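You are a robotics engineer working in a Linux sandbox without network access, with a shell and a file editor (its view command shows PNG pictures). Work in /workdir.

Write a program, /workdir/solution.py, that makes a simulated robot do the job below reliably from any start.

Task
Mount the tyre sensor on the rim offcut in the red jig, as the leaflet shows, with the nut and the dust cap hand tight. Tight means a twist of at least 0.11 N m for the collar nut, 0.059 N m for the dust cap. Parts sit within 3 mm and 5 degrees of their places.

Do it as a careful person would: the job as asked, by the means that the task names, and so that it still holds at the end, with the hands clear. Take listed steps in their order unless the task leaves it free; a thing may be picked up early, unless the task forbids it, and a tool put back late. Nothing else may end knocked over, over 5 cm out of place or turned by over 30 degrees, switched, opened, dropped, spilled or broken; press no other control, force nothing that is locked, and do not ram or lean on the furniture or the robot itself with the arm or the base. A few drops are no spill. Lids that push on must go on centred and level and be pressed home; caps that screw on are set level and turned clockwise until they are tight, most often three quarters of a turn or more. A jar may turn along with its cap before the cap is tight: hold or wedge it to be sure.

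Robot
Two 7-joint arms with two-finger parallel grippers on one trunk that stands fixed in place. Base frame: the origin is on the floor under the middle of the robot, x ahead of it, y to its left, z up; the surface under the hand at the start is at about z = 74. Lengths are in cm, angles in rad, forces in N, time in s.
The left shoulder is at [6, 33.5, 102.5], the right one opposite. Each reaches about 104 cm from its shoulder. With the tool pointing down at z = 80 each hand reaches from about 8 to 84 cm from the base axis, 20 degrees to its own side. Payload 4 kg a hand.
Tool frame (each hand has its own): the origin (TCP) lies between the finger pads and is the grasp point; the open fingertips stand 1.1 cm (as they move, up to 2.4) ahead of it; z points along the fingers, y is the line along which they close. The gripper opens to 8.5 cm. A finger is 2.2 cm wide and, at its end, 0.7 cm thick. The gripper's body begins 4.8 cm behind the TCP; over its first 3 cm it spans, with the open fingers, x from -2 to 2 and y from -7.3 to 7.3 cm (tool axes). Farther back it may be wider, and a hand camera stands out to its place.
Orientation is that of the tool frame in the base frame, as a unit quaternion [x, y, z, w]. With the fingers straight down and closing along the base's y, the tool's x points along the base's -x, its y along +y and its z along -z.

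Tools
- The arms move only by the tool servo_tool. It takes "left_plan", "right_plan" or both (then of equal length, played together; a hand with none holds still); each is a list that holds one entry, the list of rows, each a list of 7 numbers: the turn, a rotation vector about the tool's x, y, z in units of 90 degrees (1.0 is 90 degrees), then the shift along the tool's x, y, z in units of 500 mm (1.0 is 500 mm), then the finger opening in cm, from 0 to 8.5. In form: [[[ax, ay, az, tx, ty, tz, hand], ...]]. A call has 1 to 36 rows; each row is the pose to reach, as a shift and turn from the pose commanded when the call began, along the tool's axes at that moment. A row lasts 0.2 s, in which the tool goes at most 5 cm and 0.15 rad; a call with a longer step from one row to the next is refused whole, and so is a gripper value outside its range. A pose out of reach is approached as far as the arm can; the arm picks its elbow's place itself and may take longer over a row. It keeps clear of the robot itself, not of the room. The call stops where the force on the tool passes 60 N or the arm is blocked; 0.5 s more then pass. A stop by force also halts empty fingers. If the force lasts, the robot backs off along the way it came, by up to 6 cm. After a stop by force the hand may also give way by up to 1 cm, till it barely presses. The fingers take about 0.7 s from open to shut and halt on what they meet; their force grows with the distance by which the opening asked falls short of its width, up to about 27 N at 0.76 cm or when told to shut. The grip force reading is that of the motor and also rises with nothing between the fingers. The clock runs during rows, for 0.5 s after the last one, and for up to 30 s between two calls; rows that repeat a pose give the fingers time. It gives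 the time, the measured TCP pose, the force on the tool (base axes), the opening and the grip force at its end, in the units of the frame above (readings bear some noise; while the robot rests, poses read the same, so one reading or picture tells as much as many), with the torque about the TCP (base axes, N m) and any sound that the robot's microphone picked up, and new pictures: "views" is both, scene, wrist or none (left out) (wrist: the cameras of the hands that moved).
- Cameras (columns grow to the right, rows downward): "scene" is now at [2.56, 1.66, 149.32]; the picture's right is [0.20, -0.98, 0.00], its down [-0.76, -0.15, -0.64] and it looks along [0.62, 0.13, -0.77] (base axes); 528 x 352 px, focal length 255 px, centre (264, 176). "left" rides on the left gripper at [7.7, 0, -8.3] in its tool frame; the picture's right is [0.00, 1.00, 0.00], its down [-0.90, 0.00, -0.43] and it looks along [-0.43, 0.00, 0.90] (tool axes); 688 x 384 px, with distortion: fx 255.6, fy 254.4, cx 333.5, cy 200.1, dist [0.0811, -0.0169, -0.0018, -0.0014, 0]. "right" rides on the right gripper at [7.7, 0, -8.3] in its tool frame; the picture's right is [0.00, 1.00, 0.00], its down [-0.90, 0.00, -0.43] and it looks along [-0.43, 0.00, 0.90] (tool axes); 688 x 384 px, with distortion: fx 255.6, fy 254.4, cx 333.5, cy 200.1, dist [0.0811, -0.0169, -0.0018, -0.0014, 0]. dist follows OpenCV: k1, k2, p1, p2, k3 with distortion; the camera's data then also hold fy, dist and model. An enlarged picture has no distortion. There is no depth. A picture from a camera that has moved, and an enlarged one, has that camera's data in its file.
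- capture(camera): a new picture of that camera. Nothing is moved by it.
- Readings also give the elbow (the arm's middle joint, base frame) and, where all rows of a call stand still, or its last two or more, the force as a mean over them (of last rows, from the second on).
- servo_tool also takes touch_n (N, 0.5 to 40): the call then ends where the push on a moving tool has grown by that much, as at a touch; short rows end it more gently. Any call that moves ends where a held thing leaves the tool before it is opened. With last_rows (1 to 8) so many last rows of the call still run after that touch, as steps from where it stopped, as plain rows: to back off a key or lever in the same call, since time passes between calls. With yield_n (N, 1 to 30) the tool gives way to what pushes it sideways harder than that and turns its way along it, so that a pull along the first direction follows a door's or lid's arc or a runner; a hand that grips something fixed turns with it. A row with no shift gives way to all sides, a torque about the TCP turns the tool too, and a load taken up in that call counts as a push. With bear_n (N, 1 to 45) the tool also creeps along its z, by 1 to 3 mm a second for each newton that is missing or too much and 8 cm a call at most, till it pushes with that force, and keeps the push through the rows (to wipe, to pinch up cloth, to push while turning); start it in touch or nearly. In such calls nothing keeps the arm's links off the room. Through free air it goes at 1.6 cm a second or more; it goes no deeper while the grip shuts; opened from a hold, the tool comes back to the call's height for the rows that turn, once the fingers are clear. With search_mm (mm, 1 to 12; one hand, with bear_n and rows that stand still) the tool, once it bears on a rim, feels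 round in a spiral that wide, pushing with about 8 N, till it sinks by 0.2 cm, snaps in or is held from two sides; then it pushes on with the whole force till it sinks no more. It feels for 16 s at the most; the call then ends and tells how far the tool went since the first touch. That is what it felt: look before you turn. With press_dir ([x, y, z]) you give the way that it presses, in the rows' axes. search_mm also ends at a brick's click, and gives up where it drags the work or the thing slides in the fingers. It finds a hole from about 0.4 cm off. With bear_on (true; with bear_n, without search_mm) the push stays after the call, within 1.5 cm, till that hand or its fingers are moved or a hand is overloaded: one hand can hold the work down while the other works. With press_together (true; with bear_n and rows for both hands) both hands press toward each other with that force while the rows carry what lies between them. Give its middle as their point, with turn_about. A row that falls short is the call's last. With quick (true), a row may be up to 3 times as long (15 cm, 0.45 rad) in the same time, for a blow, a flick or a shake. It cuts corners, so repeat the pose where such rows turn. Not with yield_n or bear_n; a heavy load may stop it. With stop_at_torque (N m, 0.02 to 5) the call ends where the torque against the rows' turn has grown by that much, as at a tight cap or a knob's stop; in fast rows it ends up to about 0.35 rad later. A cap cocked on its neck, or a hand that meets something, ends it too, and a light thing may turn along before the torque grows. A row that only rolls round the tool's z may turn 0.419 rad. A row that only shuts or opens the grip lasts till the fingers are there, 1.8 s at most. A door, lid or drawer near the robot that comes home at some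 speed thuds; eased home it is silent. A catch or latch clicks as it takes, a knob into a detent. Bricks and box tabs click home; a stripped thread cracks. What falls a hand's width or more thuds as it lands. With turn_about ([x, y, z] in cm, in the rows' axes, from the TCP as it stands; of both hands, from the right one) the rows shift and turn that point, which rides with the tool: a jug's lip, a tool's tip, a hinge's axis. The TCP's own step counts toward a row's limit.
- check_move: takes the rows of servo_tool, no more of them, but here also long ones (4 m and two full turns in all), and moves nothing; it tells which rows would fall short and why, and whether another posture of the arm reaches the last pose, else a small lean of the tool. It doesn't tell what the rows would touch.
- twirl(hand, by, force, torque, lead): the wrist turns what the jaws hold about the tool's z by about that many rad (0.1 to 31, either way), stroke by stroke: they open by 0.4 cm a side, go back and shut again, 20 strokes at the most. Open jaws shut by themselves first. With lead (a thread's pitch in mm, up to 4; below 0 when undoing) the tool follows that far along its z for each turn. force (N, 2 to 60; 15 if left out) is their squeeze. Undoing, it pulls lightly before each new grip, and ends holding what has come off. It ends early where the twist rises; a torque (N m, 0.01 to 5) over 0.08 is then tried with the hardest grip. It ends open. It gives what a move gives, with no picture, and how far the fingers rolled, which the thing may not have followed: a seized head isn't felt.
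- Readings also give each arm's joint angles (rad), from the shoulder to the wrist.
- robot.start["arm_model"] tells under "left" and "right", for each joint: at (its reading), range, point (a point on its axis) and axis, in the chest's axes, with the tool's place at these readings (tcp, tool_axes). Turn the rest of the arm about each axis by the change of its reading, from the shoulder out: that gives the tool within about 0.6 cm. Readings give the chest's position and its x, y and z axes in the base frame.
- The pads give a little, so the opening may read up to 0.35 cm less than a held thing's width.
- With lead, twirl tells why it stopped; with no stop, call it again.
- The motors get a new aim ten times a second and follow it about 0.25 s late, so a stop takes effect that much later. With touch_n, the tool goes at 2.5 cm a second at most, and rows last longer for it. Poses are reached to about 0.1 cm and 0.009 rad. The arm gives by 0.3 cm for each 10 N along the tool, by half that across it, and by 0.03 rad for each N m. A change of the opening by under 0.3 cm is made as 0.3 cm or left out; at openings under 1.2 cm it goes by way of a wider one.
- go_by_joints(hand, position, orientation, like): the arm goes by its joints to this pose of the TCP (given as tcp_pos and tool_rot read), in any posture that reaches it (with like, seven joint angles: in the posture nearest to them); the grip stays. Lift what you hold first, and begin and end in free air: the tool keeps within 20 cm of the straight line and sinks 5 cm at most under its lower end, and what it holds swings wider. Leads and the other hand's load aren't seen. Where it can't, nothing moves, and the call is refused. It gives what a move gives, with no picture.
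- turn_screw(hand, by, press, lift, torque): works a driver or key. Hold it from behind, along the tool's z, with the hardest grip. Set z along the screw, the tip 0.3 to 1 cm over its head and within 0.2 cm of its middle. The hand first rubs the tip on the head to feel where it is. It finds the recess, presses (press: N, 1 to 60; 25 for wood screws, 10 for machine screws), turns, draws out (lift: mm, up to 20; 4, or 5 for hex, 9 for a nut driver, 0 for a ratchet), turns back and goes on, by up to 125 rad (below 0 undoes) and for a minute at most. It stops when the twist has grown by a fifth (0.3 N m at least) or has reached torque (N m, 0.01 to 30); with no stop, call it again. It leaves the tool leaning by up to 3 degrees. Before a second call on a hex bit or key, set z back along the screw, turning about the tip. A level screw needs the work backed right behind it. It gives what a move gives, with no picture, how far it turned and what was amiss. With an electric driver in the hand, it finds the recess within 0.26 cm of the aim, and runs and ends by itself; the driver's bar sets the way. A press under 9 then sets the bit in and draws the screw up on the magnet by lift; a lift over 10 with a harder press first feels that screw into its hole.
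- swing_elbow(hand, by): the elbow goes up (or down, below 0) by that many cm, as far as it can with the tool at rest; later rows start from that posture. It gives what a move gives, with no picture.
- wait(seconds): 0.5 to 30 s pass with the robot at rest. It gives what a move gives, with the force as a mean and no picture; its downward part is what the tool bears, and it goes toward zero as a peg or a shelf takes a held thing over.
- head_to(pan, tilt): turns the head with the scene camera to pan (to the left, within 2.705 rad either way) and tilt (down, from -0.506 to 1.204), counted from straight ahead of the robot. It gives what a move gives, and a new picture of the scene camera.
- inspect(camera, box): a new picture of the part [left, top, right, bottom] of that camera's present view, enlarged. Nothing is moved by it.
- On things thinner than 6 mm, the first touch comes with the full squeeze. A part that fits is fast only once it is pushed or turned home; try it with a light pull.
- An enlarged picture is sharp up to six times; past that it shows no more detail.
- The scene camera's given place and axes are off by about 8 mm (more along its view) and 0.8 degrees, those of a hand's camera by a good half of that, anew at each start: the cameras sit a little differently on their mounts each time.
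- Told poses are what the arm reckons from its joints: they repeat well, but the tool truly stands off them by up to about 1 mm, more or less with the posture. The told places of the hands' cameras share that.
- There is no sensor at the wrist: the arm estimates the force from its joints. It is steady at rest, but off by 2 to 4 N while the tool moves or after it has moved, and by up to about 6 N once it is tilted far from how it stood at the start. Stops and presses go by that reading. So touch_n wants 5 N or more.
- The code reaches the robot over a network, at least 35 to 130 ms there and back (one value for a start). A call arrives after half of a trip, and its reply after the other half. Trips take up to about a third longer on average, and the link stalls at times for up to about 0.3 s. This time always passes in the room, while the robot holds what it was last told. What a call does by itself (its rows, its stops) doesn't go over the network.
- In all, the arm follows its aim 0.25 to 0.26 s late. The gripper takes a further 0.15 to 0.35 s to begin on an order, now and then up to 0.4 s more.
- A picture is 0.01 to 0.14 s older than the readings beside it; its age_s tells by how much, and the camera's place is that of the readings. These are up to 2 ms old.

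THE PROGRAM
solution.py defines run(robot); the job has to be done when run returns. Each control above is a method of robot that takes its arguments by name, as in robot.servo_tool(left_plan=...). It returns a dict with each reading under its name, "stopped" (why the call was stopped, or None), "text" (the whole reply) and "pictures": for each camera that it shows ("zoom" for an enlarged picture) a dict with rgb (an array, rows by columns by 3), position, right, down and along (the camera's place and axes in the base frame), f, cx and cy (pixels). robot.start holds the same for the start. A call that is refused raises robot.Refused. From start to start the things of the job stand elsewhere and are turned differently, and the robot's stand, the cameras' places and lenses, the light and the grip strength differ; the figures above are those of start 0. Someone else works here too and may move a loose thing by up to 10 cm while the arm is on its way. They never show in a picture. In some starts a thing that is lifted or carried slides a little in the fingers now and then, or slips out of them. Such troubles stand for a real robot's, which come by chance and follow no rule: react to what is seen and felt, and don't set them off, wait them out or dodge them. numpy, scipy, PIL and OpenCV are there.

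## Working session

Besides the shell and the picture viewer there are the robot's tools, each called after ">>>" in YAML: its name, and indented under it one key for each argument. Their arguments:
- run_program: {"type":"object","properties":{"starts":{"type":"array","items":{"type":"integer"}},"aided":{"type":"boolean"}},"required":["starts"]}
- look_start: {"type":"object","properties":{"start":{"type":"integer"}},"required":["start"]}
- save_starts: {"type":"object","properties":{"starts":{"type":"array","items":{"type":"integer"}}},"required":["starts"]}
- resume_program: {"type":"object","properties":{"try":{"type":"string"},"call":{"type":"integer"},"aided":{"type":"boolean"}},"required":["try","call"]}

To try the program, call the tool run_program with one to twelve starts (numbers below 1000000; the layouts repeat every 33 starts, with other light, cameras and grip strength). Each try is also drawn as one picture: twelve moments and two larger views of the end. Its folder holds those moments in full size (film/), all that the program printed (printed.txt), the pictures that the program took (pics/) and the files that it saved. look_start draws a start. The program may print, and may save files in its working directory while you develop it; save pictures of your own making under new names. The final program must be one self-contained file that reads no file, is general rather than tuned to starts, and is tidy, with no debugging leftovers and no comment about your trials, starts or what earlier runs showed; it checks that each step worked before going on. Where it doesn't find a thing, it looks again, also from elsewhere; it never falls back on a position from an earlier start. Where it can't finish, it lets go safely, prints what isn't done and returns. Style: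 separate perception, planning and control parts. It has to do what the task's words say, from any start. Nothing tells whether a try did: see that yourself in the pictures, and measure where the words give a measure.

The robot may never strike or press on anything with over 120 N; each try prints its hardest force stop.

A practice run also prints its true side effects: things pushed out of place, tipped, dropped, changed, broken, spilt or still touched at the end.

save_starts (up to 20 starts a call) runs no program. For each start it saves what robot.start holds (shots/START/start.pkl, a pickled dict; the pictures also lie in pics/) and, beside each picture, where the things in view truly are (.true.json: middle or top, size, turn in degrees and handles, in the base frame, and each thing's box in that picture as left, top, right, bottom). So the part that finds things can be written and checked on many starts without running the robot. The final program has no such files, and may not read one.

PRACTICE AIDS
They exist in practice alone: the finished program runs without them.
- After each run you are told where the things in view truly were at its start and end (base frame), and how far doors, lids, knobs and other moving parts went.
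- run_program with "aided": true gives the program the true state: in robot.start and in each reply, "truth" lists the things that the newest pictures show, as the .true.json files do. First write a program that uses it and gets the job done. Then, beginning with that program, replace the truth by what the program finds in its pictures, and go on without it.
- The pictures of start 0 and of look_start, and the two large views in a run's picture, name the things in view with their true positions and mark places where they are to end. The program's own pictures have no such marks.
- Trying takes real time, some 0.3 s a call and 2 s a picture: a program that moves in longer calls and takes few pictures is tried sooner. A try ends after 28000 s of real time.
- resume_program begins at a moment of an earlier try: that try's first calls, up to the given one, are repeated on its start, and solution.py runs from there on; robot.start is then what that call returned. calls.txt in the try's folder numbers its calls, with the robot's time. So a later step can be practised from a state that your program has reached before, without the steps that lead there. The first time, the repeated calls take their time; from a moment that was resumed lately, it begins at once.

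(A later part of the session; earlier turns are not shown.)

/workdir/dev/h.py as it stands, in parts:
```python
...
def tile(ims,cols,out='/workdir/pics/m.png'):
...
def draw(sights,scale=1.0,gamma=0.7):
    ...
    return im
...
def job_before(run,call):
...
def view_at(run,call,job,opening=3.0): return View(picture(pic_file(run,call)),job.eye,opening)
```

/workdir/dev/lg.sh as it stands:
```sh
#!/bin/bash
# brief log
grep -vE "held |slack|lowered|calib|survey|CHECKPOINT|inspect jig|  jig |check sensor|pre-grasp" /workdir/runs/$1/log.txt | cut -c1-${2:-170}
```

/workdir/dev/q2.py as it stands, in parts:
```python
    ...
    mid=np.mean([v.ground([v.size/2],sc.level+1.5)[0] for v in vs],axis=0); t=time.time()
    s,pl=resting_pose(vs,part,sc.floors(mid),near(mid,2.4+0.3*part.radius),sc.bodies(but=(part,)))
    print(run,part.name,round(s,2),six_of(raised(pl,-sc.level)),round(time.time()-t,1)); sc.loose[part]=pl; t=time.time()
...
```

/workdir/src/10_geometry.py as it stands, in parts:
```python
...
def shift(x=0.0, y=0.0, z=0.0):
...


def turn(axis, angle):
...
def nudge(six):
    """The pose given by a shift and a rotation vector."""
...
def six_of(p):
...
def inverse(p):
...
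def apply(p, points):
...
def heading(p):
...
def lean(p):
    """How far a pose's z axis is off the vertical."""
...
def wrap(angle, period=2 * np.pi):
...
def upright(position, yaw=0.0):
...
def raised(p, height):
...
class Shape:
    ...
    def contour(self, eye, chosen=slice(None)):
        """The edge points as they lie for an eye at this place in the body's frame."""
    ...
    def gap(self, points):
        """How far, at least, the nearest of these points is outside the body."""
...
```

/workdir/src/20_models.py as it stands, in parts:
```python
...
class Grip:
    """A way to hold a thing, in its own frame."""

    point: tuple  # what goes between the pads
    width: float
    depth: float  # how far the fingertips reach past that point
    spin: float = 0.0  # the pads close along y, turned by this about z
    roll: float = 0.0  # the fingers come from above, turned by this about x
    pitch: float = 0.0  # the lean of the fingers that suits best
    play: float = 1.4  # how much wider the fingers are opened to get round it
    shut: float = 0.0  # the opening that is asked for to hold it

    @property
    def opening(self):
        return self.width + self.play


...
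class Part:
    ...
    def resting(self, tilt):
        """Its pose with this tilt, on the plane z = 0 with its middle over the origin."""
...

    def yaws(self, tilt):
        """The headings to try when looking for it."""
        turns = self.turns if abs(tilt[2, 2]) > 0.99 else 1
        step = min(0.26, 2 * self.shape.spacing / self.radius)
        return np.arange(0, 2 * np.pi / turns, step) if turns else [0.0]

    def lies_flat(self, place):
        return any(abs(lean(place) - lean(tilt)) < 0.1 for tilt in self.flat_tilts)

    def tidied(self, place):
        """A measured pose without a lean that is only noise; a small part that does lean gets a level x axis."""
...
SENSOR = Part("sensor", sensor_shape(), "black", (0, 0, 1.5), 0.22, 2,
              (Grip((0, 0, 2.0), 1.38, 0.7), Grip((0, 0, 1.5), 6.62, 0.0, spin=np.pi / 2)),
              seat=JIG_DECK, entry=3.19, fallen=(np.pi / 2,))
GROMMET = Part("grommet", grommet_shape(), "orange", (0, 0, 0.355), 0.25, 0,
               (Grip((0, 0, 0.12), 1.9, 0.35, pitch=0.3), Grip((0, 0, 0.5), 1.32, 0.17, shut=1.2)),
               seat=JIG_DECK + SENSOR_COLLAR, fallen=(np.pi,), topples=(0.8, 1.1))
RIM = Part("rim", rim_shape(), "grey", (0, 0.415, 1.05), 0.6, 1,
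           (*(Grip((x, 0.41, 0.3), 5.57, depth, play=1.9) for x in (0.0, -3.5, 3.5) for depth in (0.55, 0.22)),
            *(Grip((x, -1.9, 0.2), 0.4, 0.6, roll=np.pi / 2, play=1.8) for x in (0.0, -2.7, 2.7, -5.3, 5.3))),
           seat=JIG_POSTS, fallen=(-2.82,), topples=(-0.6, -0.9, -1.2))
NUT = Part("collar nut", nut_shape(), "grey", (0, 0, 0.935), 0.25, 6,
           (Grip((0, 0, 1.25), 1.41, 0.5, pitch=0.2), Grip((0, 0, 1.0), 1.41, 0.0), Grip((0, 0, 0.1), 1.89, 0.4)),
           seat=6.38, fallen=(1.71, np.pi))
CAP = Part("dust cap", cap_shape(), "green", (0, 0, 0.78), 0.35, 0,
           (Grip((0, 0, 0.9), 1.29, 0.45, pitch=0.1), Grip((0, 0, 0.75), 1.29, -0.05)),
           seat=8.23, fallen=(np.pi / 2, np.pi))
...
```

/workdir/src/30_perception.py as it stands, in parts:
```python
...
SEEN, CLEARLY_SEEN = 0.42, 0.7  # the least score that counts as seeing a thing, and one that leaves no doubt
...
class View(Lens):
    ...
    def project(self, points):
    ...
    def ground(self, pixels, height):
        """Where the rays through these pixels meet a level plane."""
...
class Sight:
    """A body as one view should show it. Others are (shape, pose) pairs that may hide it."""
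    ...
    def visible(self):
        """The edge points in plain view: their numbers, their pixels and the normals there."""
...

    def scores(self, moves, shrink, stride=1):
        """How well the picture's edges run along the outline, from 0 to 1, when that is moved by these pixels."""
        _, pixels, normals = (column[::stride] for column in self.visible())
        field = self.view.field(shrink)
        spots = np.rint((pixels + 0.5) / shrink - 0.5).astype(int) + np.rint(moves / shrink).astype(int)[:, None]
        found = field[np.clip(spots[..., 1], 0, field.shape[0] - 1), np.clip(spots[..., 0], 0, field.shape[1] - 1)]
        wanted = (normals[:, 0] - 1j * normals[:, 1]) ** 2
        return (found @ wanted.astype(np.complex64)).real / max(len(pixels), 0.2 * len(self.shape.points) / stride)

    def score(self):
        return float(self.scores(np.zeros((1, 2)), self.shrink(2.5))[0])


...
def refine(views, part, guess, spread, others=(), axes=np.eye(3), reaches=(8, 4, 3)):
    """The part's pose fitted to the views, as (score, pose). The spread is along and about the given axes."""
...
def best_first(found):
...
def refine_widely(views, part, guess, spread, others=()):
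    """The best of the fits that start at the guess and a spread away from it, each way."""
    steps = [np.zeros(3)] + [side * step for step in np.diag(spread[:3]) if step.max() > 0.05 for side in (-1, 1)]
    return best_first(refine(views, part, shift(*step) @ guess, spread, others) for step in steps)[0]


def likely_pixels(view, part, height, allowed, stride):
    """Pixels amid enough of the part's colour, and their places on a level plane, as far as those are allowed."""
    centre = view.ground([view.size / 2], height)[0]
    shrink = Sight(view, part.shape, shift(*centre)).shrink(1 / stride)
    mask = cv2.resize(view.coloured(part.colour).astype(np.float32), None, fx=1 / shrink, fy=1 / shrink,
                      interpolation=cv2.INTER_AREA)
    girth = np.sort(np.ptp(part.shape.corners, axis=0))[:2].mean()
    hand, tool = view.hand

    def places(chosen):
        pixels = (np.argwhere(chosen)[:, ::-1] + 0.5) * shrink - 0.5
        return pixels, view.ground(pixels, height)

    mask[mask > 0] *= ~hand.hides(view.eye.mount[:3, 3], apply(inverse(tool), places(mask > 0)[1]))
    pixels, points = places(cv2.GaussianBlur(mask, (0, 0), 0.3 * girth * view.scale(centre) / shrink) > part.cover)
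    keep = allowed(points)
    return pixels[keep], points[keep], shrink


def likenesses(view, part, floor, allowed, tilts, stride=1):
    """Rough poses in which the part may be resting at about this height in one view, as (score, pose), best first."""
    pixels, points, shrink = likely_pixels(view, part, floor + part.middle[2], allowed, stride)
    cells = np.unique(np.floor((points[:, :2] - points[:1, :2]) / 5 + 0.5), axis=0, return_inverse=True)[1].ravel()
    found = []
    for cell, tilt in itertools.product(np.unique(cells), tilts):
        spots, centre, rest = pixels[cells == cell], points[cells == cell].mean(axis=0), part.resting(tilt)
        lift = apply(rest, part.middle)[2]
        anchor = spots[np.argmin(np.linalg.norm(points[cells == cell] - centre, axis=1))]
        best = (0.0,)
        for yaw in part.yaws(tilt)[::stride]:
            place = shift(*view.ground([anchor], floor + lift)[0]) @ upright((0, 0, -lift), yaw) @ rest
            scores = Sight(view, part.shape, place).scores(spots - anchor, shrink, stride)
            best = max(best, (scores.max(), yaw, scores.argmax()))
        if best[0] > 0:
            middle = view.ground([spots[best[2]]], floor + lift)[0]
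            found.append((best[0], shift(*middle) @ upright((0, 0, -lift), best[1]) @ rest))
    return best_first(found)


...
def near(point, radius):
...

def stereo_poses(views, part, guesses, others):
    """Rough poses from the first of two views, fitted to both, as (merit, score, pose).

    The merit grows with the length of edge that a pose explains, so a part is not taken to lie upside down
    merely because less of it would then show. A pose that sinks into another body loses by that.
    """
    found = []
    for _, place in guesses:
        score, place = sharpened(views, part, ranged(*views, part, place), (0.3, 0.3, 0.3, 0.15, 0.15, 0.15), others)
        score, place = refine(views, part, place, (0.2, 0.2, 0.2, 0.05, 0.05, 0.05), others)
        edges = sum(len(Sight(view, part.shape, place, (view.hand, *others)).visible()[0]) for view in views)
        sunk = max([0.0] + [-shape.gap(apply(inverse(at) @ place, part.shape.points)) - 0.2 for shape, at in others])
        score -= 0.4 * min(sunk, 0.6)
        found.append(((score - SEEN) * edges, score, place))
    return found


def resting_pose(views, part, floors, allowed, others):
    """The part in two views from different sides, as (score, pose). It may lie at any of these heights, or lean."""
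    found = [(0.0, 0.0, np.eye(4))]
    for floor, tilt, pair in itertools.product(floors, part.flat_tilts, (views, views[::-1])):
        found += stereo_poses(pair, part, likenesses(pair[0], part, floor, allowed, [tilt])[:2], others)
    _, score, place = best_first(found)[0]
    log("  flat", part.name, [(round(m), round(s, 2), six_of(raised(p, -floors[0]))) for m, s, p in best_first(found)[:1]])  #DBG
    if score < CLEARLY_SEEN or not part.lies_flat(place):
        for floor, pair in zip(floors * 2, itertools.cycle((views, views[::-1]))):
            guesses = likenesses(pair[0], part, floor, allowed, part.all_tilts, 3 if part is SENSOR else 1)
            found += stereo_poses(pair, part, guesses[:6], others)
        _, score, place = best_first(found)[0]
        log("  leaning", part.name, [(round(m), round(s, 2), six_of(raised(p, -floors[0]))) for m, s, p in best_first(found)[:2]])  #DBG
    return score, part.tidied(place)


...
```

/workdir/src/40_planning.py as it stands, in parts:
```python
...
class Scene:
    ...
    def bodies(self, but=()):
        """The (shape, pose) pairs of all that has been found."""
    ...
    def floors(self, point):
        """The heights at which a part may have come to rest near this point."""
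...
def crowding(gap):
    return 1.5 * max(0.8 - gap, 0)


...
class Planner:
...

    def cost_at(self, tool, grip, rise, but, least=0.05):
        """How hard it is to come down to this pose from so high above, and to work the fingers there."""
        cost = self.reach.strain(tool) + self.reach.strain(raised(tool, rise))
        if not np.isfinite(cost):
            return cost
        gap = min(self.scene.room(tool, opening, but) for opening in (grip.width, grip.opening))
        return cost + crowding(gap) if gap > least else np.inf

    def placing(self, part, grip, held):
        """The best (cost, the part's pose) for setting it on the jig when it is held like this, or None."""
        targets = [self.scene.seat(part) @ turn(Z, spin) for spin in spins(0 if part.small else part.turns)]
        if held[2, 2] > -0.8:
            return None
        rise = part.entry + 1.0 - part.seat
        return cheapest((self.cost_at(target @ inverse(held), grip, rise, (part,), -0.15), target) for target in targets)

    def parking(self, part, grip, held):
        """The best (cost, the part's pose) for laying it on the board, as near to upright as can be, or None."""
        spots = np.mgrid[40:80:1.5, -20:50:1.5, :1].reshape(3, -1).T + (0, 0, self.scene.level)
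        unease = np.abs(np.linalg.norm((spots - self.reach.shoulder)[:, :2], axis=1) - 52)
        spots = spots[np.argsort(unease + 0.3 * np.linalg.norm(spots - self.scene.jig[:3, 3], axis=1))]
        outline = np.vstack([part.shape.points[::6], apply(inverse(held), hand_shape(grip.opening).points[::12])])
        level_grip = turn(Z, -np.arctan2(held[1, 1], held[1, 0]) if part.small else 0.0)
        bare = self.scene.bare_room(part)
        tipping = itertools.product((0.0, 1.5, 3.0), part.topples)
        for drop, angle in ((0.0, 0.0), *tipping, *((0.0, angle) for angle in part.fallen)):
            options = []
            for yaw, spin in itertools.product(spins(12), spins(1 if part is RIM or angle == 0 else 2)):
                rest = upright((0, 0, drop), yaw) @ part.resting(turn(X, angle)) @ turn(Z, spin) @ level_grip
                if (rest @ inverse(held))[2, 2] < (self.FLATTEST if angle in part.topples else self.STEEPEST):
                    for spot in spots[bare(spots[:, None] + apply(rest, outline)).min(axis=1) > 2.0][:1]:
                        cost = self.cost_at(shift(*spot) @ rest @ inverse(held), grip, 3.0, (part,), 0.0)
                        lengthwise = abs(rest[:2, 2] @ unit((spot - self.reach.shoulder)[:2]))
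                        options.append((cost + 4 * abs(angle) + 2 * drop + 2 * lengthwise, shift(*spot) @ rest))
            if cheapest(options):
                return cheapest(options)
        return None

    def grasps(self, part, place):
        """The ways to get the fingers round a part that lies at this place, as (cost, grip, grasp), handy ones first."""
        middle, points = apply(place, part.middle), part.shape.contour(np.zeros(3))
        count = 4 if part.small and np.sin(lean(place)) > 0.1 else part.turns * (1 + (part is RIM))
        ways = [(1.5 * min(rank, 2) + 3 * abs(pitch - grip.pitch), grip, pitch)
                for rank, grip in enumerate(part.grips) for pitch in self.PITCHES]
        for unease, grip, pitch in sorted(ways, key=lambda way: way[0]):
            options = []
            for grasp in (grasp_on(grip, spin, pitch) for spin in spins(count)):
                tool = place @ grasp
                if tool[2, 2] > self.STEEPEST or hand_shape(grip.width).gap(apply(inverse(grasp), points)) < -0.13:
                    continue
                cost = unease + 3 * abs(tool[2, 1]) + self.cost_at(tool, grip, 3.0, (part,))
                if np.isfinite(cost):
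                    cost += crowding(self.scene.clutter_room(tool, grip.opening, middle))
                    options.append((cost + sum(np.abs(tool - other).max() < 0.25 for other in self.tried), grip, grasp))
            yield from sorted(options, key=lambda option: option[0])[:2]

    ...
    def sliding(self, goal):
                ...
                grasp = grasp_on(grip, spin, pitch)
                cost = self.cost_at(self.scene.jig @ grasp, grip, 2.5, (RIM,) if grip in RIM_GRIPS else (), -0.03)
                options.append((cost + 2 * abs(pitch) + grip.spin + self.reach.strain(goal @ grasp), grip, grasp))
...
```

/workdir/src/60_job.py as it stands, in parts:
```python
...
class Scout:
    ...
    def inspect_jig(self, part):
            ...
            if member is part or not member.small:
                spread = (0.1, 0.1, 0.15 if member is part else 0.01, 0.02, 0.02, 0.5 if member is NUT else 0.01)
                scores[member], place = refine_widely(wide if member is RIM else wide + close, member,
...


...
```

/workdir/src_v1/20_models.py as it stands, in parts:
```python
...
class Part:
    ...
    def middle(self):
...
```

```bash
cd /workdir; cat runs/039*/printed.txt; dev/lg.sh 039_start38 150 | grep -vE "flat|taking|placing"; echo; dev/lg.sh 039_start45 150 | grep -vE "flat|taking|placing"
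```

```text
  1 STEP move the right arm aside None
 21 STEP find the jig None
 31   gripped 1.44 [ 0.009  0.001  0.057 -0.003 -0.     0.004] [-0.4  1.   0.4]
 41   part above its seat by 0.08 [ 0.062 -0.005]
 49 STEP fit the sensor None
 58   gripped 1.87 [ 0.031 -0.032  0.035 -0.001 -0.004  0.001] [ 0.3  1.6 -0.4]
 68   part above its seat by 0.01 [ 0.044 -0.01 ]
 76   check grommet 0.73 [0.003 0.036 4.997 0.003 0.029 0.785]
 76 STEP fit the grommet None
 85   gripped 5.54 [ 0.014 -0.049 -0.046 -0.     0.003 -0.   ] [ 0.4  1.7 -0.2]
 95   part above its seat by 0.55 [ 0.043 -0.042]
 98   part above its seat by 0.57 [ 0.073 -0.042]
101   part above its seat by 0.56 [-0.047  0.048]
104   part above its seat by 0.56 [-0.067  0.008]
107   part above its seat by 0.54 [0.113 0.038]
110   part above its seat by 0.55 [-0.017 -0.072]
113   part above its seat by 0.57 [-0.007  0.068]
116   part above its seat by 0.13 [ 0.043 -0.032]
124   check rim 0.88 [ 0.074  0.04   5.5    0.04  -0.006 -0.003]
124 STEP fit the rim None
132   gripped 1.4 [ 0.004 -0.025 -0.053  0.002  0.     0.001] [ 0.5 -0.1  0.3]
141   part above its seat by -0.13 [-0.001  0.061]
146   twirl None [0.039 0.043 0.196]
148   twirl None [0.002 0.136 0.306]
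150   twirl None [0.069 0.072 0.266]
152   twirl the twist at the wrist rose to the torque asked for [-0.062  0.07   0.026]
159   snug [1.58, 1.55, 1.44, 1.44, 1.44, 1.55]
167   check collar nut 0.5 [-0.023  0.069  5.843  0.01  -0.033  1.542]
167   check rim 0.83 [-0.029  0.025  5.497  0.057 -0.005 -0.013]
167 TROUBLE the collar nut does not sit in its place 2.84 [68.34 10.16 91.58]
173   leaning collar nut [(60, np.float64(0.57), array([69.215, 10.488,  5.788, -0.01 ,  0.007,  0.816])), (60, np.float64(0.57), array([69.215, 10.48
181 candidate collar nut 0.78 [65.494 15.961 76.124  1.645  0.48   0.425]
185   leaning collar nut [(8, 0.46, array([65.227, 12.224,  4.986,  0.807,  1.51 ,  1.701])), (2, np.float64(0.43), array([65.088, 12.434,  4.988,  0.
185 candidate collar nut 0.72 [65.536 15.986 76.089  1.643  0.491  0.433]
189   leaning collar nut [(0, 0.0, array([  0.   ,   0.   , -75.138,   0.   ,   0.   ,   0.   ])), (0, np.float64(-0.22), array([67.687, 14.864,  0.29
193   leaning collar nut [(32, np.float64(0.5), array([69.195, 10.488,  5.767,  0.   ,  0.009,  0.79 ])), (32, np.float64(0.5), array([69.195, 10.488,
197   leaning collar nut [(72, np.float64(0.6), array([69.218, 10.486,  5.785, -0.   ,  0.   ,  0.797])), (72, np.float64(0.6), array([69.218, 10.486,
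201   twirl the twist at the wrist rose to the torque asked for [0.129 0.019 0.001]
209   snug [1.55, 1.58, 1.58, 1.48, 1.44, 1.51, 1.58]
217   check collar nut 0.75 [-0.037  0.012  5.78   0.004  0.001  1.736]
217   check rim 0.84 [-0.016  0.017  5.492  0.057 -0.006 -0.015]
217 STEP tighten the collar nut None
223 TROUBLE the dust cap is no longer where it was 2.81 [52.58 -0.42 80.93]
229   leaning dust cap [(0, 0.0, array([  0.   ,   0.   , -75.138,   0.   ,   0.   ,   0.   ]))]
237 candidate dust cap 0.83 [56.169 -7.062 75.132 -0.012 -0.003 -0.   ]
245   gripped 1.3 [ 0.045 -0.038  0.044  0.002 -0.001 -0.002] [1.1 1.1 1.6]
255   part above its seat by 0.09 [0.043 0.003]
260   twirl None [-0.008 -0.017  0.127]
262   twirl the twist at the wrist rose to the torque asked for [ 0.061 -0.001  0.157]
267   snug [1.3, 1.3, 1.3, 1.3]
275   check dust cap 0.85 [-0.047  0.023  8.076  0.012 -0.001  1.309]
275   check rim 0.83 [-0.035  0.018  5.496  0.059 -0.006 -0.013]
275 STEP tighten the dust cap None
275 STEP put the jig back None

  1 STEP move the right arm aside None
 21 STEP find the jig None
 21 slide jig [-0.24  -2.658  0.     0.     0.     0.   ] Grip(point=(-5.1, 0, 4.5), width=1.6, depth=0.6, spin=1.5707963267948966, roll=0.0, pitch=0.
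 26   gripped 1.61 [ 0.008 -0.016 -0.013  0.002 -0.    -0.001] [-0.1 -0.5 -0.4]
 38   gripped 1.44 [-0.015 -0.017  0.002 -0.001  0.004  0.004] [ 2.8 -0.1  0.7]
 48   part above its seat by -0.03 [0.019 0.029]
 56 STEP fit the sensor None
 64   gripped 1.85 [ 0.028 -0.004 -0.041 -0.001  0.004  0.   ] [0.  0.2 1.3]
 74   part above its seat by 0.01 [0.003 0.07 ]
 82   check grommet 0.76 [-0.061  0.046  4.978 -0.006  0.01   0.785]
 82 STEP fit the grommet None
 91   gripped 5.57 [-0.032 -0.022  0.031 -0.    -0.001 -0.001] [2.  0.4 1.6]
 93    !! heard: thud
 93 TROUBLE a part slipped out of the fingers 4.13 [62.99  8.56 89.71]
 99   leaning rim [(0, 0.0, array([  0.   ,   0.   , -75.181,   0.   ,   0.   ,   0.   ]))]
101 candidate rim 0.79 [68.823 14.005 75.048 -0.034  0.056 -1.655]
105   leaning rim [(321, 0.8, array([68.604, 14.033,  0.709, -0.156,  0.162, -1.653])), (321, 0.8, array([68.604, 14.033,  0.71 , -0.156,  0.162, -1.6
105 TROUBLE there is no way to take the rim 5.11 [64.05  9.24 89.34]
111   leaning rim [(330, 0.82, array([68.607, 14.038,  0.703, -0.157,  0.161, -1.653])), (330, 0.81, array([68.607, 14.038,  0.704, -0.157,  0.161, -1
111 TROUBLE there is no way to take the rim 6.12 [64.    9.3  89.29]
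117   leaning rim [(322, 0.81, array([68.601, 14.02 ,  0.742, -0.156,  0.161, -1.653])), (321, 0.8, array([68.601, 14.02 ,  0.739, -0.157,  0.164, -1.
117 TROUBLE there is no way to take the rim 7.13 [63.95  9.31 89.38]
123   leaning rim [(310, 0.79, array([68.627, 14.038,  0.714, -0.165,  0.158, -1.656])), (309, 0.79, array([68.63 , 14.038,  0.699, -0.166,  0.16 , -1
123 TROUBLE there is no way to take the rim 8.11 [63.99  9.29 89.35]
129   leaning rim [(331, 0.82, array([68.614, 14.046,  0.732, -0.154,  0.16 , -1.653])), (330, 0.81, array([68.614, 14.046,  0.727, -0.155,  0.164, -1
129 TROUBLE there is no way to take the rim 8.52 [64.01  9.29 89.4 ]
135   leaning rim [(327, 0.81, array([68.617, 14.045,  0.718, -0.156,  0.161, -1.653])), (327, 0.81, array([68.617, 14.045,  0.718, -0.156,  0.161, -1
135 TROUBLE there is no way to take the rim 8.52 [63.94  9.33 89.38]
141   leaning rim [(327, 0.81, array([68.61 , 14.038,  0.766, -0.155,  0.159, -1.653])), (325, 0.81, array([68.61 , 14.038,  0.761, -0.156,  0.163, -1
146   gripped 5.59 [-0.005 -0.094 -0.035  0.006 -0.002 -0.002] [ 0.2 -0.8  0.4]
157   part above its seat by 0.25 [ 0.015 -0.008]
165   check rim 0.88 [ 0.013  0.071  5.332 -0.017 -0.006  0.002]
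165 STEP fit the rim None
173   gripped 1.39 [-0.02  -0.04   0.029 -0.     0.     0.001] [ 0.6 -0.2  1.5]
183   part above its seat by 0.03 [-0.049  0.027]
188   twirl None [-0.059  0.056  0.259]
190   twirl None [-0.026  0.08   0.189]
192   twirl None [-0.06  -0.008  0.159]
194   twirl the twist at the wrist rose to the torque asked for [-0.066  0.048  0.049]
202   snug [1.61, 1.61, 1.49, 1.39, 1.44, 1.49, 1.56]
210   check collar nut 0.78 [-0.062  0.014  5.791 -0.009  0.013  2.463]
210   check rim 0.89 [-0.082  0.022  5.331 -0.005 -0.008 -0.008]
210 STEP tighten the collar nut None
219   gripped 1.27 [-0.003  0.004  0.012  0.004  0.    -0.001] [ 0.9 -1.5 -0.2]
229   part above its seat by -0.06 [-0.043  0.05 ]
234   twirl None [-0.098  0.052  0.13 ]
236   twirl the twist at the wrist rose to the torque asked for [-0.036  0.001  0.08 ]
241   snug [1.27, 1.27, 1.27, 1.27]
249   check dust cap 0.89 [-0.067  0.025  8.061  0.005 -0.001  1.833]
249   check rim 0.88 [-0.079  0.009  5.325 -0.005 -0.009 -0.01 ]
249 STEP tighten the dust cap None
249 STEP put the jig back None
```

```bash
cd /workdir; python3 - <<'EOF'
def sub(f,a,b,cnt=1):
    s=open(f).read(); assert s.count(a)>=1,(f,a); open(f,'w').write(s.replace(a,b,cnt))
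p='src/30_perception.py'
sub(p,'''    cells = np.unique(np.floor((points[:, :2] - points[:1, :2]) / 5 + 0.5), axis=0, return_inverse=True)[1].ravel()
''','''    if not len(points):
        return []
    offsets = (points - (points.min(axis=0) + points.max(axis=0)) / 2)[:, :2]
    cells = np.unique(np.rint(offsets / 5), axis=0, return_inverse=True)[1].ravel()
''')
sub(p,'''def stereo_poses(views, part, guesses, others):''','''def sinking(part, place, floor, others):
    """How deep the part would stick in the floor or in one of the other bodies."""
    points = apply(place, part.shape.contour(np.zeros(3)))
    return max([floor - points[:, 2].min()] + [-shape.gap(apply(inverse(at), points)) for shape, at in others])


def stereo_poses(views, part, guesses, floor, others):''')
sub(p,'''        sunk = max([0.0] + [-shape.gap(apply(inverse(at) @ place, part.shape.points)) - 0.2 for shape, at in others])
        score -= 0.4 * min(sunk, 0.6)
''','''        score -= float(np.clip(0.5 * sinking(part, place, floor, others) - 0.12, 0.0, 0.3))
''')
sub(p,"[tilt])[:2], others)","[tilt])[:2], floors[0], others)")
sub(p,"guesses[:6], others)","guesses[:6], floors[0], others)")
sub(p," or not part.lies_flat(place)","")
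sub('src/20_models.py','''    def lies_flat(self, place):
        return any(abs(lean(place) - lean(tilt)) < 0.1 for tilt in self.flat_tilts)

''','')
EOF
cat > dev/q4.py <<'EOF'
exec(open('/workdir/dev/q2.py').read().split("if __name__")[0])
for run,calls,part,mid in (('038_start9',(229,231),RIM,(64.6,10.9)),('038_start3',(185,187),RIM,(67.3,4.2)),('038_start3',(185,187),RIM,(66.0,4.2))):
    job=job_before(run,calls[0]); vs=[view_at(run,c,job,8.0) for c in calls]; sc=job.scene
    mid=np.r_[mid,sc.level]; t=time.time()
    s,pl=resting_pose(vs,part,sc.floors(mid),near(mid,2.4),sc.bodies(but=(part,)))
    print(run,part.name,round(s,2),six_of(raised(pl,-sc.level)),apply(pl,part.middle),round(time.time()-t,1)); sc.loose[part]=pl; t=time.time()
    for fl in sc.floors(mid):
        print([len(likely_pixels(v,part,fl+1,near(mid,2.4),1)[0]) for v in vs])
EOF
OMP_NUM_THREADS=1 timeout 570 python3 -u dev/q4.py
```

```text
  flat rim [(84, 0.58, array([64.2 , 10.99,  5.04, -2.26, -1.34,  0.39]))]
  leaning rim [(123, 0.67, array([64.78, 10.69,  3.54, -0.96,  1.57, -1.59])), (110, 0.61, array([64.6 , 10.6 ,  4.34, -0.9 ,  1.58, -1.53]))]
038_start9 rim 0.67 [64.78 10.69  3.54 -0.96  1.57 -1.59] [65.69 10.18 78.17] 131.9
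[369, 361]
[346, 350]
[338, 365]
  flat rim [(43, 0.52, array([64.82,  4.55,  1.61, -0.19,  0.22, -1.71]))]
  leaning rim [(133, 0.63, array([66.19,  4.31,  4.91, -1.08,  1.27, -1.35])), (133, 0.63, array([66.19,  4.31,  4.91, -1.08,  1.27, -1.35]))]
038_start3 rim 0.63 [66.19  4.31  4.91 -1.08  1.27 -1.35] [67.26  4.15 79.71] 144.2
[382, 368]
[387, 367]
[418, 363]
  flat rim [(43, 0.52, array([64.82,  4.55,  1.61, -0.19,  0.22, -1.71]))]
  leaning rim [(133, 0.63, array([66.19,  4.31,  4.91, -1.08,  1.27, -1.35])), (133, 0.63, array([66.19,  4.31,  4.91, -1.08,  1.27, -1.35]))]
038_start3 rim 0.63 [66.19  4.31  4.91 -1.08  1.27 -1.35] [67.26  4.15 79.71] 118.9
[346, 292]
[326, 295]
[319, 323]
```

```bash
cd /workdir; cat > dev/q3.py <<'EOF'
exec(open('/workdir/dev/h.py').read())
ims=[]
for run,calls,six in (('038_start9',(229,231),[63.43,11.39,4.47,-0.66,1.12,-1.83]),('038_start9',(229,231),[64.78,10.69,3.54,-0.96,1.57,-1.59]),('038_start3',(185,187),[66.19,4.31,4.91,-1.08,1.27,-1.35])):
    job=job_before(run,calls[0]); vs=[view_at(run,c,job,8.0) for c in calls]; ot=job.scene.bodies(but=(RIM,))
    pl=raised(nudge(np.array(six)),job.scene.level)
    print(sinking(RIM,pl,job.scene.level,ot),lean(pl),[Sight(v,RIM.shape,pl,(v.hand,*ot)).score() for v in vs], six_of(inverse(job.scene.jig)@pl))
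    for v in vs: ims.append(draw([Sight(v,RIM.shape,pl,(v.hand,*ot))],0.9))
os.path.exists('pics/m.png') and os.remove('pics/m.png')
tile(ims,2)
EOF
python3 dev/q3.py
```

```text
-0.1521432434489789 1.0980884806476743 [0.769345223903656, 0.7260175943374634] [ 0.27  2.32  4.47 -1.1   0.   -0.01]
0.1275952080406797 1.5777250982699997 [0.7050564289093018, 0.6234908699989319] [ 0.24  3.84  3.54 -1.58 -0.02 -0.03]
0.27185850143529433 1.502845344431483 [0.5399159789085388, 0.7361343502998352] [-0.21  1.48  4.91 -1.5   0.01  0.01]
```

View /workdir/pics/m.png

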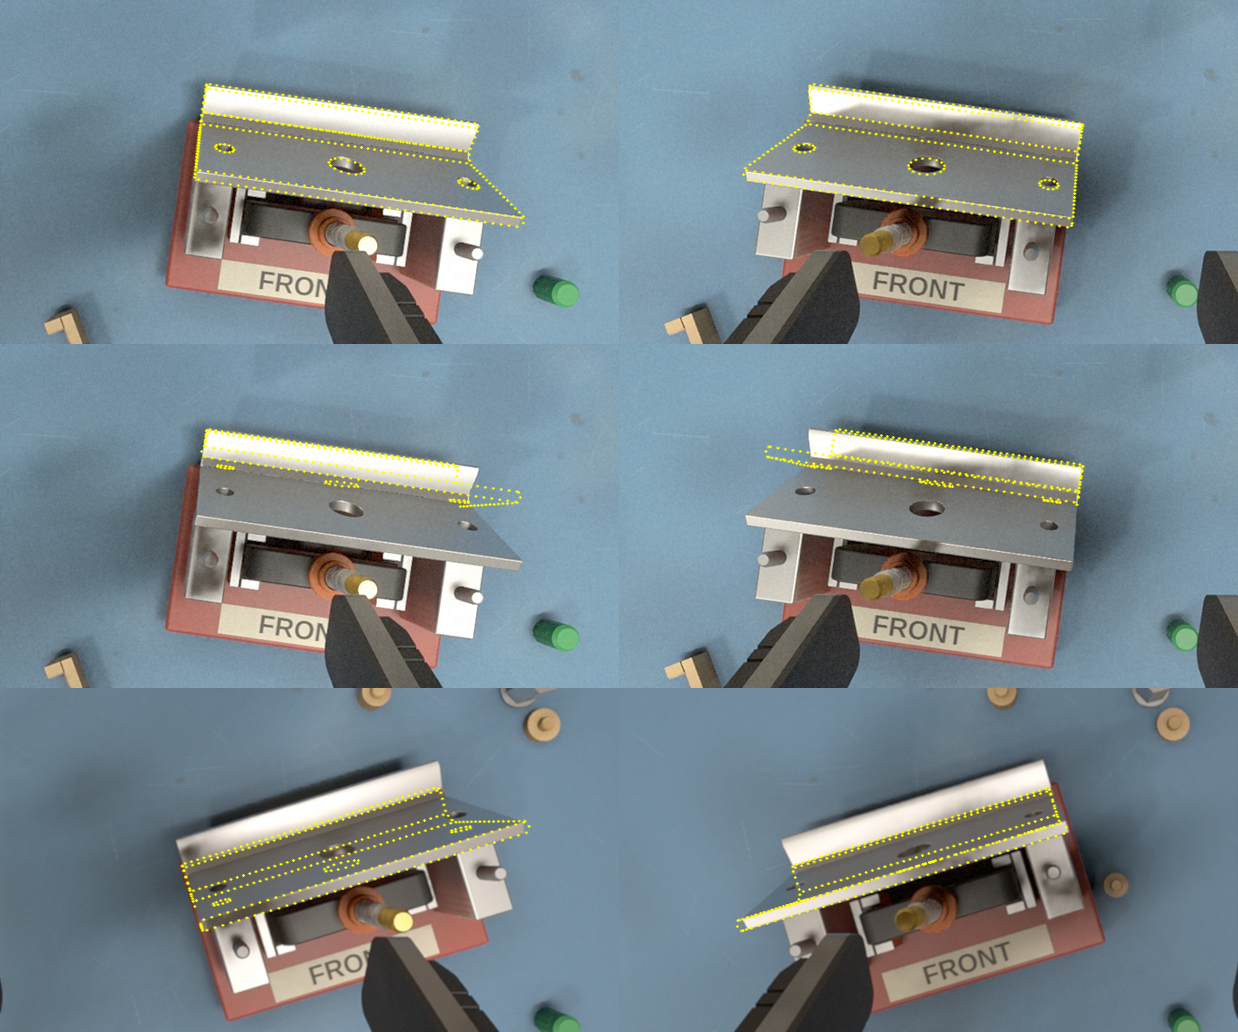

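```bash
cd /workdir; cat > dev/q5.py <<'EOF'
exec(open('/workdir/dev/h.py').read())
def sc2(self,moves,shrink):
    _, pixels, normals = self.visible()
    field = self.view.field(shrink)
    cells=np.rint((pixels + 0.5) / shrink - 0.5).astype(int)
    _,first=np.unique((cells//G)@(1,1000),return_index=True); cells,normals=cells[first],normals[first]
    spots = cells + np.rint(moves / shrink).astype(int)[:, None]
    found = field[np.clip(spots[..., 1], 0, field.shape[0] - 1), np.clip(spots[..., 0], 0, field.shape[1] - 1)]
    wanted = (normals[:, 0] - 1j * normals[:, 1]) ** 2
    return (found @ wanted.astype(np.complex64)).real / max(len(cells),1), len(cells)
for run,calls,guess in (('038_start9',(229,231),None),('038_start3',(185,187),None)):
    job=job_before(run,calls[0]); vs=[view_at(run,c,job,8.0) for c in calls]; sc=job.scene; ot=sc.bodies(but=(RIM,))
    best=[]
    for dx in (-.4,0,.4):
      for a in (-1.0,-1.1,-1.2):
        pl=sc.jig@nudge(np.array([dx,2.32,4.47,a,0,0])); best+=stereo_poses(vs,RIM,[(0,pl)],sc.level,ot)
    m,s,true=best_first(best)[0]; print(run,round(m),round(s,2),six_of(inverse(sc.jig)@true))
    mid=apply(true,RIM.middle); part=RIM; view=vs[0]; floor=sc.level+2.5
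    for stride in (1,1.5):
      pixels, points, shrink = likely_pixels(view, part, floor + part.middle[2], near(mid,2.4), stride)
      print('shrink',shrink,len(pixels),'dist to mask',np.linalg.norm(pixels-view.project(mid),axis=1).min())
      anchor=pixels[np.argmin(np.linalg.norm(points-points.mean(0),axis=1))]
      for G in (1,2):
        rows=[]; t=time.time()
        for tilt in part.all_tilts:
          rest=part.resting(tilt); lift=apply(rest,part.middle)[2]
          for yaw in np.arange(0,6.283,0.09):
            R=turn(Z,yaw)@tilt
            if abs(wrap(heading(R)-heading(true),np.pi))>0.25: continue
            place = shift(*view.ground([anchor], floor + lift)[0]) @ upright((0, 0, -lift), yaw) @ rest
            s,n=sc2(Sight(view,part.shape,place),pixels-anchor,shrink)
            rows.append((s.max(),n,np.linalg.norm(six_of(inverse(true)@place)[3:]),np.linalg.norm(pixels[s.argmax()]-view.project(mid))))
        r=np.array(rows); good=(r[:,2]<0.3)&(r[:,3]<25)
        for name,k in (('mean',r[:,0]),('sqrt',r[:,0]*np.sqrt(r[:,1])),('m.2',(r[:,0]-0.2)*r[:,1]),('sum',r[:,0]*r[:,1])):
            o=np.argsort(-k); print('  G',G,name,np.flatnonzero(good[o])[:3],r[o[0]],r[o[np.flatnonzero(good[o])[:1]]])
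EOF
OMP_NUM_THREADS=1 timeout 570 python3 -u dev/q5.py
```

```text
038_start9 240 0.75 [ 0.27  2.31  4.47 -1.1   0.   -0.  ]
shrink 5.5 356 dist to mask 2.322216610813258
  G 1 mean [ 2 32 36] [  0.65 246.     0.4   30.36] [[  0.62 324.     0.2    9.74]]
  G 1 sqrt [ 0 17 18] [  0.62 324.     0.2    9.74] [[  0.62 324.     0.2    9.74]]
  G 1 m.2 [ 1 15 17] [  0.58 363.     0.97  36.67] [[  0.62 324.     0.2    9.74]]
  G 1 sum [ 1 14 18] [  0.58 363.     0.97  36.67] [[  0.62 324.     0.2    9.74]]
  G 2 mean [ 2 14 15] [  0.65 152.     0.4   31.88] [[  0.64 212.     0.2   13.76]]
  G 2 sqrt [0 3 4] [  0.64 212.     0.2   13.76] [[  0.64 212.     0.2   13.76]]
  G 2 m.2 [0 3 4] [  0.64 212.     0.2   13.76] [[  0.64 212.     0.2   13.76]]
  G 2 sum [0 3 5] [  0.64 212.     0.2   13.76] [[  0.64 212.     0.2   13.76]]
shrink 8.0 167 dist to mask 0.8057523547991313
  G 1 mean [ 0 10 26] [  0.68 278.     0.2   18.66] [[  0.68 278.     0.2   18.66]]
  G 1 sqrt [0 3 5] [  0.68 278.     0.2   18.66] [[  0.68 278.     0.2   18.66]]
  G 1 m.2 [0 4 6] [  0.68 278.     0.2   18.66] [[  0.68 278.     0.2   18.66]]
  G 1 sum [0 5 6] [  0.68 278.     0.2   18.66] [[  0.68 278.     0.2   18.66]]
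  G 2 mean [ 0 17 26] [  0.68 133.     0.2   12.12] [[  0.68 133.     0.2   12.12]]
  G 2 sqrt [0 4 8] [  0.68 133.     0.2   12.12] [[  0.68 133.     0.2   12.12]]
  G 2 m.2 [0 3 8] [  0.68 133.     0.2   12.12] [[  0.68 133.     0.2   12.12]]
  G 2 sum [0 3 5] [  0.68 133.     0.2   12.12] [[  0.68 133.     0.2   12.12]]
038_start3 254 0.76 [-0.22  2.05  5.06 -1.26  0.    0.  ]
shrink 5.5 368 dist to mask 2.231097656807453
  G 1 mean [11 12 37] [  0.73 268.     3.12  35.44] [[  0.65 347.     0.18   9.98]]
  G 1 sqrt [ 0  1 28] [  0.65 347.     0.18   9.98] [[  0.65 347.     0.18   9.98]]
  G 1 m.2 [ 0  1 26] [  0.65 347.     0.18   9.98] [[  0.65 347.     0.18   9.98]]
  G 1 sum [ 0  1 23] [  0.65 347.     0.18   9.98] [[  0.65 347.     0.18   9.98]]
  G 2 mean [  2   6 168] [  0.73 168.     3.12  37.24] [[  0.69 223.     0.21  19.2 ]]
  G 2 sqrt [ 0  1 52] [  0.69 223.     0.21  19.2 ] [[  0.69 223.     0.21  19.2 ]]
  G 2 m.2 [ 0  1 43] [  0.69 223.     0.21  19.2 ] [[  0.69 223.     0.21  19.2 ]]
  G 2 sum [ 0  1 24] [  0.69 223.     0.21  19.2 ] [[  0.69 223.     0.21  19.2 ]]
shrink 8.0 175 dist to mask 2.6552726661950055
  G 1 mean [ 7 18 64] [  0.71 233.     3.12  41.7 ] [[  0.65 288.     0.21  18.77]]
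  G 1 sqrt [ 0  3 15] [  0.65 288.     0.21  18.77] [[  0.65 288.     0.21  18.77]]
  G 1 m.2 [0 1 8] [  0.65 288.     0.21  18.77] [[  0.65 288.     0.21  18.77]]
  G 1 sum [0 2 7] [  0.65 288.     0.21  18.77] [[  0.65 288.     0.21  18.77]]
  G 2 mean [ 5 14 16] [ 0.74 87.    3.02 27.64] [[  0.66 139.     0.18  16.4 ]]
  G 2 sqrt [ 0  3 26] [  0.66 139.     0.18  16.4 ] [[  0.66 139.     0.18  16.4 ]]
  G 2 m.2 [ 0  6 26] [  0.66 139.     0.18  16.4 ] [[  0.66 139.     0.18  16.4 ]]
  G 2 sum [ 2  8 33] [  0.59 157.     3.06  69.91] [[  0.66 139.     0.18  16.4 ]]
```

```bash
cd /workdir; python3 - <<'EOF'
def sub(f,a,b,cnt=1):
    s=open(f).read(); assert s.count(a)>=1,(f,a); open(f,'w').write(s.replace(a,b,cnt))
p='src/30_perception.py'
s=open(p).read()
i=s.index('    def scores(self, moves'); j=s.index('    def score(self):')
s=s[:i]+'''    def _agreement(self, pixels, normals, moves, shrink):
        field = self.view.field(shrink)
        spots = np.rint((pixels + 0.5) / shrink - 0.5).astype(int) + np.rint(moves / shrink).astype(int)[:, None]
        found = field[np.clip(spots[..., 1], 0, field.shape[0] - 1), np.clip(spots[..., 0], 0, field.shape[1] - 1)]
        return (found @ ((normals[:, 0] - 1j * normals[:, 1]) ** 2).astype(np.complex64)).real

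    def scores(self, moves, shrink):
        """How well the picture's edges run along the outline, from 0 to 1, when that is moved by these pixels."""
        _, pixels, normals = self.visible()
        return self._agreement(pixels, normals, moves, shrink) / max(len(pixels), 0.2 * len(self.shape.points))

    def evidence(self, moves, shrink):
        """Like the scores, but more for a longer outline; edges that fall together count once."""
        _, pixels, normals = self.visible()
        apart = np.unique(pixels // (2 * shrink) @ (1, 1000), return_index=True)[1]
        return self._agreement(pixels[apart], normals[apart], moves, shrink) / np.sqrt(len(apart) + 1)

'''+s[j:]
s=s.replace("def likely_pixels(view, part, height, allowed, stride):","def likely_pixels(view, part, height, allowed, fineness):").replace(".shrink(1 / stride)",".shrink(fineness)")
s=s.replace("def likenesses(view, part, floor, allowed, tilts, stride=1):","def likenesses(view, part, floor, allowed, tilts, fineness=1.0):").replace("allowed, stride)","allowed, fineness)")
s=s.replace("part.yaws(tilt)[::stride]","part.yaws(tilt, fineness)").replace(".scores(spots - anchor, shrink, stride)",".evidence(spots - anchor, shrink)")
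s=s.replace("in one view, as (score, pose), best first.","in one view, as (evidence, pose), best first.")
s=s.replace("part.all_tilts, 3 if part is SENSOR else 1)","part.all_tilts, fineness)")
s=s.replace('''    if score < CLEARLY_SEEN:
''','''    if score < CLEARLY_SEEN:
        fineness = 1.0 if part.small else part.shape.spacing / 0.42
''')
open(p,'w').write(s)
m='src/20_models.py'
sub(m,"def yaws(self, tilt):","def yaws(self, tilt, fineness):")
sub(m,"2 * self.shape.spacing / self.radius)","2 * self.shape.spacing / fineness / self.radius)")
sub('dev/q2.py','near(mid,2.4+0.3*part.radius)','near(mid,2.4)')
EOF
sed -i '/for fl in sc.floors/,$d' dev/q4.py; (OMP_NUM_THREADS=1 timeout 570 python3 -u dev/q4.py > /tmp/a.txt &  OMP_NUM_THREADS=1 timeout 570 python3 -u dev/q2.py; wait); cat /tmp/a.txt
```

```text
  flat sensor [(200, 0.77, array([53.48, 22.96,  0.75,  1.57, -0.01,  0.03]))]
038_start9 sensor 0.77 [53.48 22.96  0.75  1.57 -0.01  0.03] 2.9
['g1 lean0.87', '-> 0.00 drop 0.0 lean0.70 [53.5 23.5]', 'g0 lean0.00', 'placed 0.2'] 3.2
  flat sensor [(196, 0.76, array([73.01,  0.  ,  2.6 ,  1.59, -1.05, -0.34]))]
038_start3 sensor 0.76 [73.01  0.    2.6   1.59 -1.05 -0.34] 11.5
['g1 lean0.43', '-> 1.57 drop 0.0 lean0.63 [58.  17.5]', 'g1 lean0.87', '-> 0.00 drop 0.0 lean0.70 [56.5 19. ]', 'g0 lean0.00', 'placed 0.1'] 3.9
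  flat rim [(80, 0.57, array([64.19, 10.99,  4.65, -2.28, -1.35,  0.38]))]
  leaning rim [(241, 0.75, array([63.43, 11.39,  4.46, -0.66,  1.12, -1.83])), (240, 0.75, array([63.43, 11.39,  4.47, -0.66,  1.12, -1.83]))]
038_start9 rim 0.75 [63.43 11.39  4.46 -0.66  1.12 -1.83] 46.1
['g8 lean0.47', '-> 0.60 drop 0.0 lean0.97 [58.   40.56]', 'g1 lean0.00', 'placed 0.2'] 3.8
  flat rim [(0, 0.0, array([  0.  ,   0.  , -75.14,   0.  ,   0.  ,   0.  ]))]
  leaning rim [(252, 0.76, array([66.76,  4.23,  5.08, -0.92,  1.07, -1.46])), (251, 0.76, array([66.76,  4.23,  5.08, -0.92,  1.07, -1.46]))]
038_start3 rim 0.76 [66.76  4.23  5.08 -0.92  1.07 -1.46] 47.5
['g7 lean0.31', '-> 0.60 drop 0.0 lean0.97 [59.03 18.19]', 'g1 lean0.00', 'placed 0.1'] 4.2
  flat sensor [(191, 0.78, array([64.95, 33.88,  0.05, -0.01, -0.01,  1.56]))]
038_start3 sensor 0.78 [64.93 33.88  0.05  0.    0.    1.56] 4.2
['g0 lean0.00', 'placed 0.1'] 0.3
  flat rim [(98, 0.61, array([64.19, 10.98,  4.29, -2.29, -1.36,  0.37]))]
  leaning rim [(241, 0.75, array([63.43, 11.39,  4.46, -0.66,  1.12, -1.83])), (240, 0.75, array([63.42, 11.39,  4.47, -0.66,  1.12, -1.83]))]
038_start9 rim 0.75 [63.43 11.39  4.46 -0.66  1.12 -1.83] [64.41 10.85 79.63] 48.0
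  flat rim [(0, 0.0, array([  0.  ,   0.  , -75.14,   0.  ,   0.  ,   0.  ]))]
  leaning rim [(252, 0.76, array([66.76,  4.23,  5.04, -0.92,  1.07, -1.46])), (251, 0.76, array([66.76,  4.23,  5.08, -0.92,  1.07, -1.46]))]
038_start3 rim 0.76 [66.76  4.23  5.04 -0.92  1.07 -1.46] [67.87  4.06 80.1 ] 44.0
  flat rim [(28, 0.48, array([65.74,  4.37,  9.15, -2.25, -1.93,  0.21]))]
  leaning rim [(251, 0.76, array([66.76,  4.23,  5.08, -0.92,  1.07, -1.46])), (251, 0.76, array([66.76,  4.22,  5.08, -0.92,  1.07, -1.46]))]
038_start3 rim 0.76 [66.76  4.23  5.08 -0.92  1.07 -1.46] [67.87  4.06 80.14] 41.0
```

```bash
cd /workdir; python3 - <<'EOF'
def sub(f,a,b,cnt=1):
    s=open(f).read(); assert s.count(a)>=1,(f,a); open(f,'w').write(s.replace(a,b,cnt))
q='src/40_planning.py'
sub(q,"    return 1.5 * max(0.8 - gap, 0)","    \"\"\"The cost of so small a gap. A fingertip may just touch, if there is no other way.\"\"\"\n    return 1.5 * max(0.8 - gap, 0) + 20 * max(0.05 - gap, 0)")
sub(q,"def cost_at(self, tool, grip, rise, but, least=0.05):","def cost_at(self, tool, grip, rise, but):")
sub(q,"if gap > least else np.inf","if gap > -0.2 else np.inf")
sub(q,"(part,), -0.15)","(part,))")
sub(q,"(part,), 0.0)","(part,))")
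sub(q,"else (), -0.03)","else ())")
sub(q,'''        ways = [(1.5 * min(rank, 2) + 3 * abs(pitch - grip.pitch), grip, pitch)
                for rank, grip in enumerate(part.grips) for pitch in self.PITCHES]''','''        ways = [(grip.unease + 3 * abs(pitch - grip.pitch), grip, pitch) for grip in part.grips for pitch in self.PITCHES]''')
m='src/20_models.py'
sub(m,'''    shut: float = 0.0  # the opening that is asked for to hold it
''','''    shut: float = 0.0  # the opening that is asked for to hold it
    unease: float = 0.0  # how much worse it is than the best way
''')
sub(m,"6.62, 0.0, spin=np.pi / 2)","6.62, 0.0, spin=np.pi / 2, unease=1.5)")
sub(m,"0.17, shut=1.2)","0.17, shut=1.2, unease=1.5)")
sub(m,'''(*(Grip((x, 0.41, 0.3), 5.57, depth, play=1.9) for x in (0.0, -3.5, 3.5) for depth in (0.55, 0.22)),
            *(Grip((x, -1.9, 0.2), 0.4, 0.6, roll=np.pi / 2, play=1.8) for x in (0.0, -2.7, 2.7, -5.3, 5.3))),''','''(*(Grip((x, 0.41, 0.3), 5.57, depth, play=1.9, unease=0.5 * abs(x) + 4.5 * (0.55 - depth))
              for x in (0.0, -3.5, 3.5) for depth in (0.55, 0.22, 0.1)),
            *(Grip((x, -1.9, 0.2), 0.4, 0.6, roll=np.pi / 2, play=1.8, unease=2.0 + 0.3 * abs(x))
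              for x in (0.0, -2.7, 2.7, -5.3, 5.3))),''')
sub(m,'''(Grip((0, 0, 1.25), 1.41, 0.5, pitch=0.2), Grip((0, 0, 1.0), 1.41, 0.0), Grip((0, 0, 0.1), 1.89, 0.4)),''','''(Grip((0, 0, 1.25), 1.41, 0.5, pitch=0.2), Grip((0, 0, 1.0), 1.41, 0.0, unease=1.5),
            Grip((0, 0, 0.1), 1.89, 0.4, unease=3.0)),''')
sub(m,"1.29, -0.05))","1.29, -0.05, unease=1.5))")
sub('src/30_perception.py','''    return best_first(refine(views, part, shift(*step) @ guess, spread, others) for step in steps)[0]''','''    starts = [shift(*step) @ guess for step in steps]
    starts += [guess @ turn(Z, side * spread[5]) for side in (-1, 1) if spread[5] > 0.1]
    return best_first(refine(views, part, start, spread, others) for start in starts)[0]''')
sub('src/60_job.py',"0.5 if member is NUT else 0.01","0.35 if member is NUT else 0.01")
EOF
cat > dev/q6.py <<'EOF'
exec(open('/workdir/dev/h.py').read())
run='039_start38'; job=job_before(run,125); sc=job.scene; calls=[int(l.split()[0]) for l in open(f'runs/{run}/pics.txt') if 116<int(l.split()[0])<125]; print(calls)
vs=[view_at(run,c,job,7.47) for c in calls[::2]]; ot=sc.bodies(but=(RIM,)); ims=[]
for pl in (sc.jig@sc.seated[RIM], sc.jig@shift(0,0,5.3)):
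    s,pl=refine(vs,RIM,pl,(.1,.1,.05,.02,.02,.01),ot); print(s,six_of(inverse(sc.jig)@pl))
    for v in vs: ims.append(draw([Sight(v,RIM.shape,pl,(v.hand,*ot))],1.0))
os.path.exists('pics/m.png') and os.remove('pics/m.png')
tile(ims,2)
EOF
python3 dev/q6.py; grep -h "check rim" runs/039*/log.txt
```

```text
[120, 121, 123, 124]
0.8682274520397186 [ 0.08  0.04  5.52  0.05 -0.01 -0.  ]
0.8641392886638641 [ 0.06  0.03  5.39 -0.01  0.   -0.  ]
103   check rim 0.9 [-0.09   0.057  5.32  -0.023  0.001 -0.001]
145   check rim 0.89 [-0.065  0.004  5.319 -0.01  -0.002 -0.013]
184   check rim 0.89 [-0.066  0.001  5.319 -0.009 -0.003 -0.013]
124   check rim 0.88 [ 0.074  0.04   5.5    0.04  -0.006 -0.003]
167   check rim 0.83 [-0.029  0.025  5.497  0.057 -0.005 -0.013]
217   check rim 0.84 [-0.016  0.017  5.492  0.057 -0.006 -0.015]
275   check rim 0.83 [-0.035  0.018  5.496  0.059 -0.006 -0.013]
119   check rim 0.89 [-0.084  0.051  5.373 -0.021  0.     0.002]
164   check rim 0.89 [-0.041  0.019  5.363 -0.006 -0.    -0.009]
202   check rim 0.89 [ 0.     0.035  5.363 -0.01   0.001 -0.006]
165   check rim 0.88 [ 0.013  0.071  5.332 -0.017 -0.006  0.002]
210   check rim 0.89 [-0.082  0.022  5.331 -0.005 -0.008 -0.008]
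249   check rim 0.88 [-0.079  0.009  5.325 -0.005 -0.009 -0.01 ]
```

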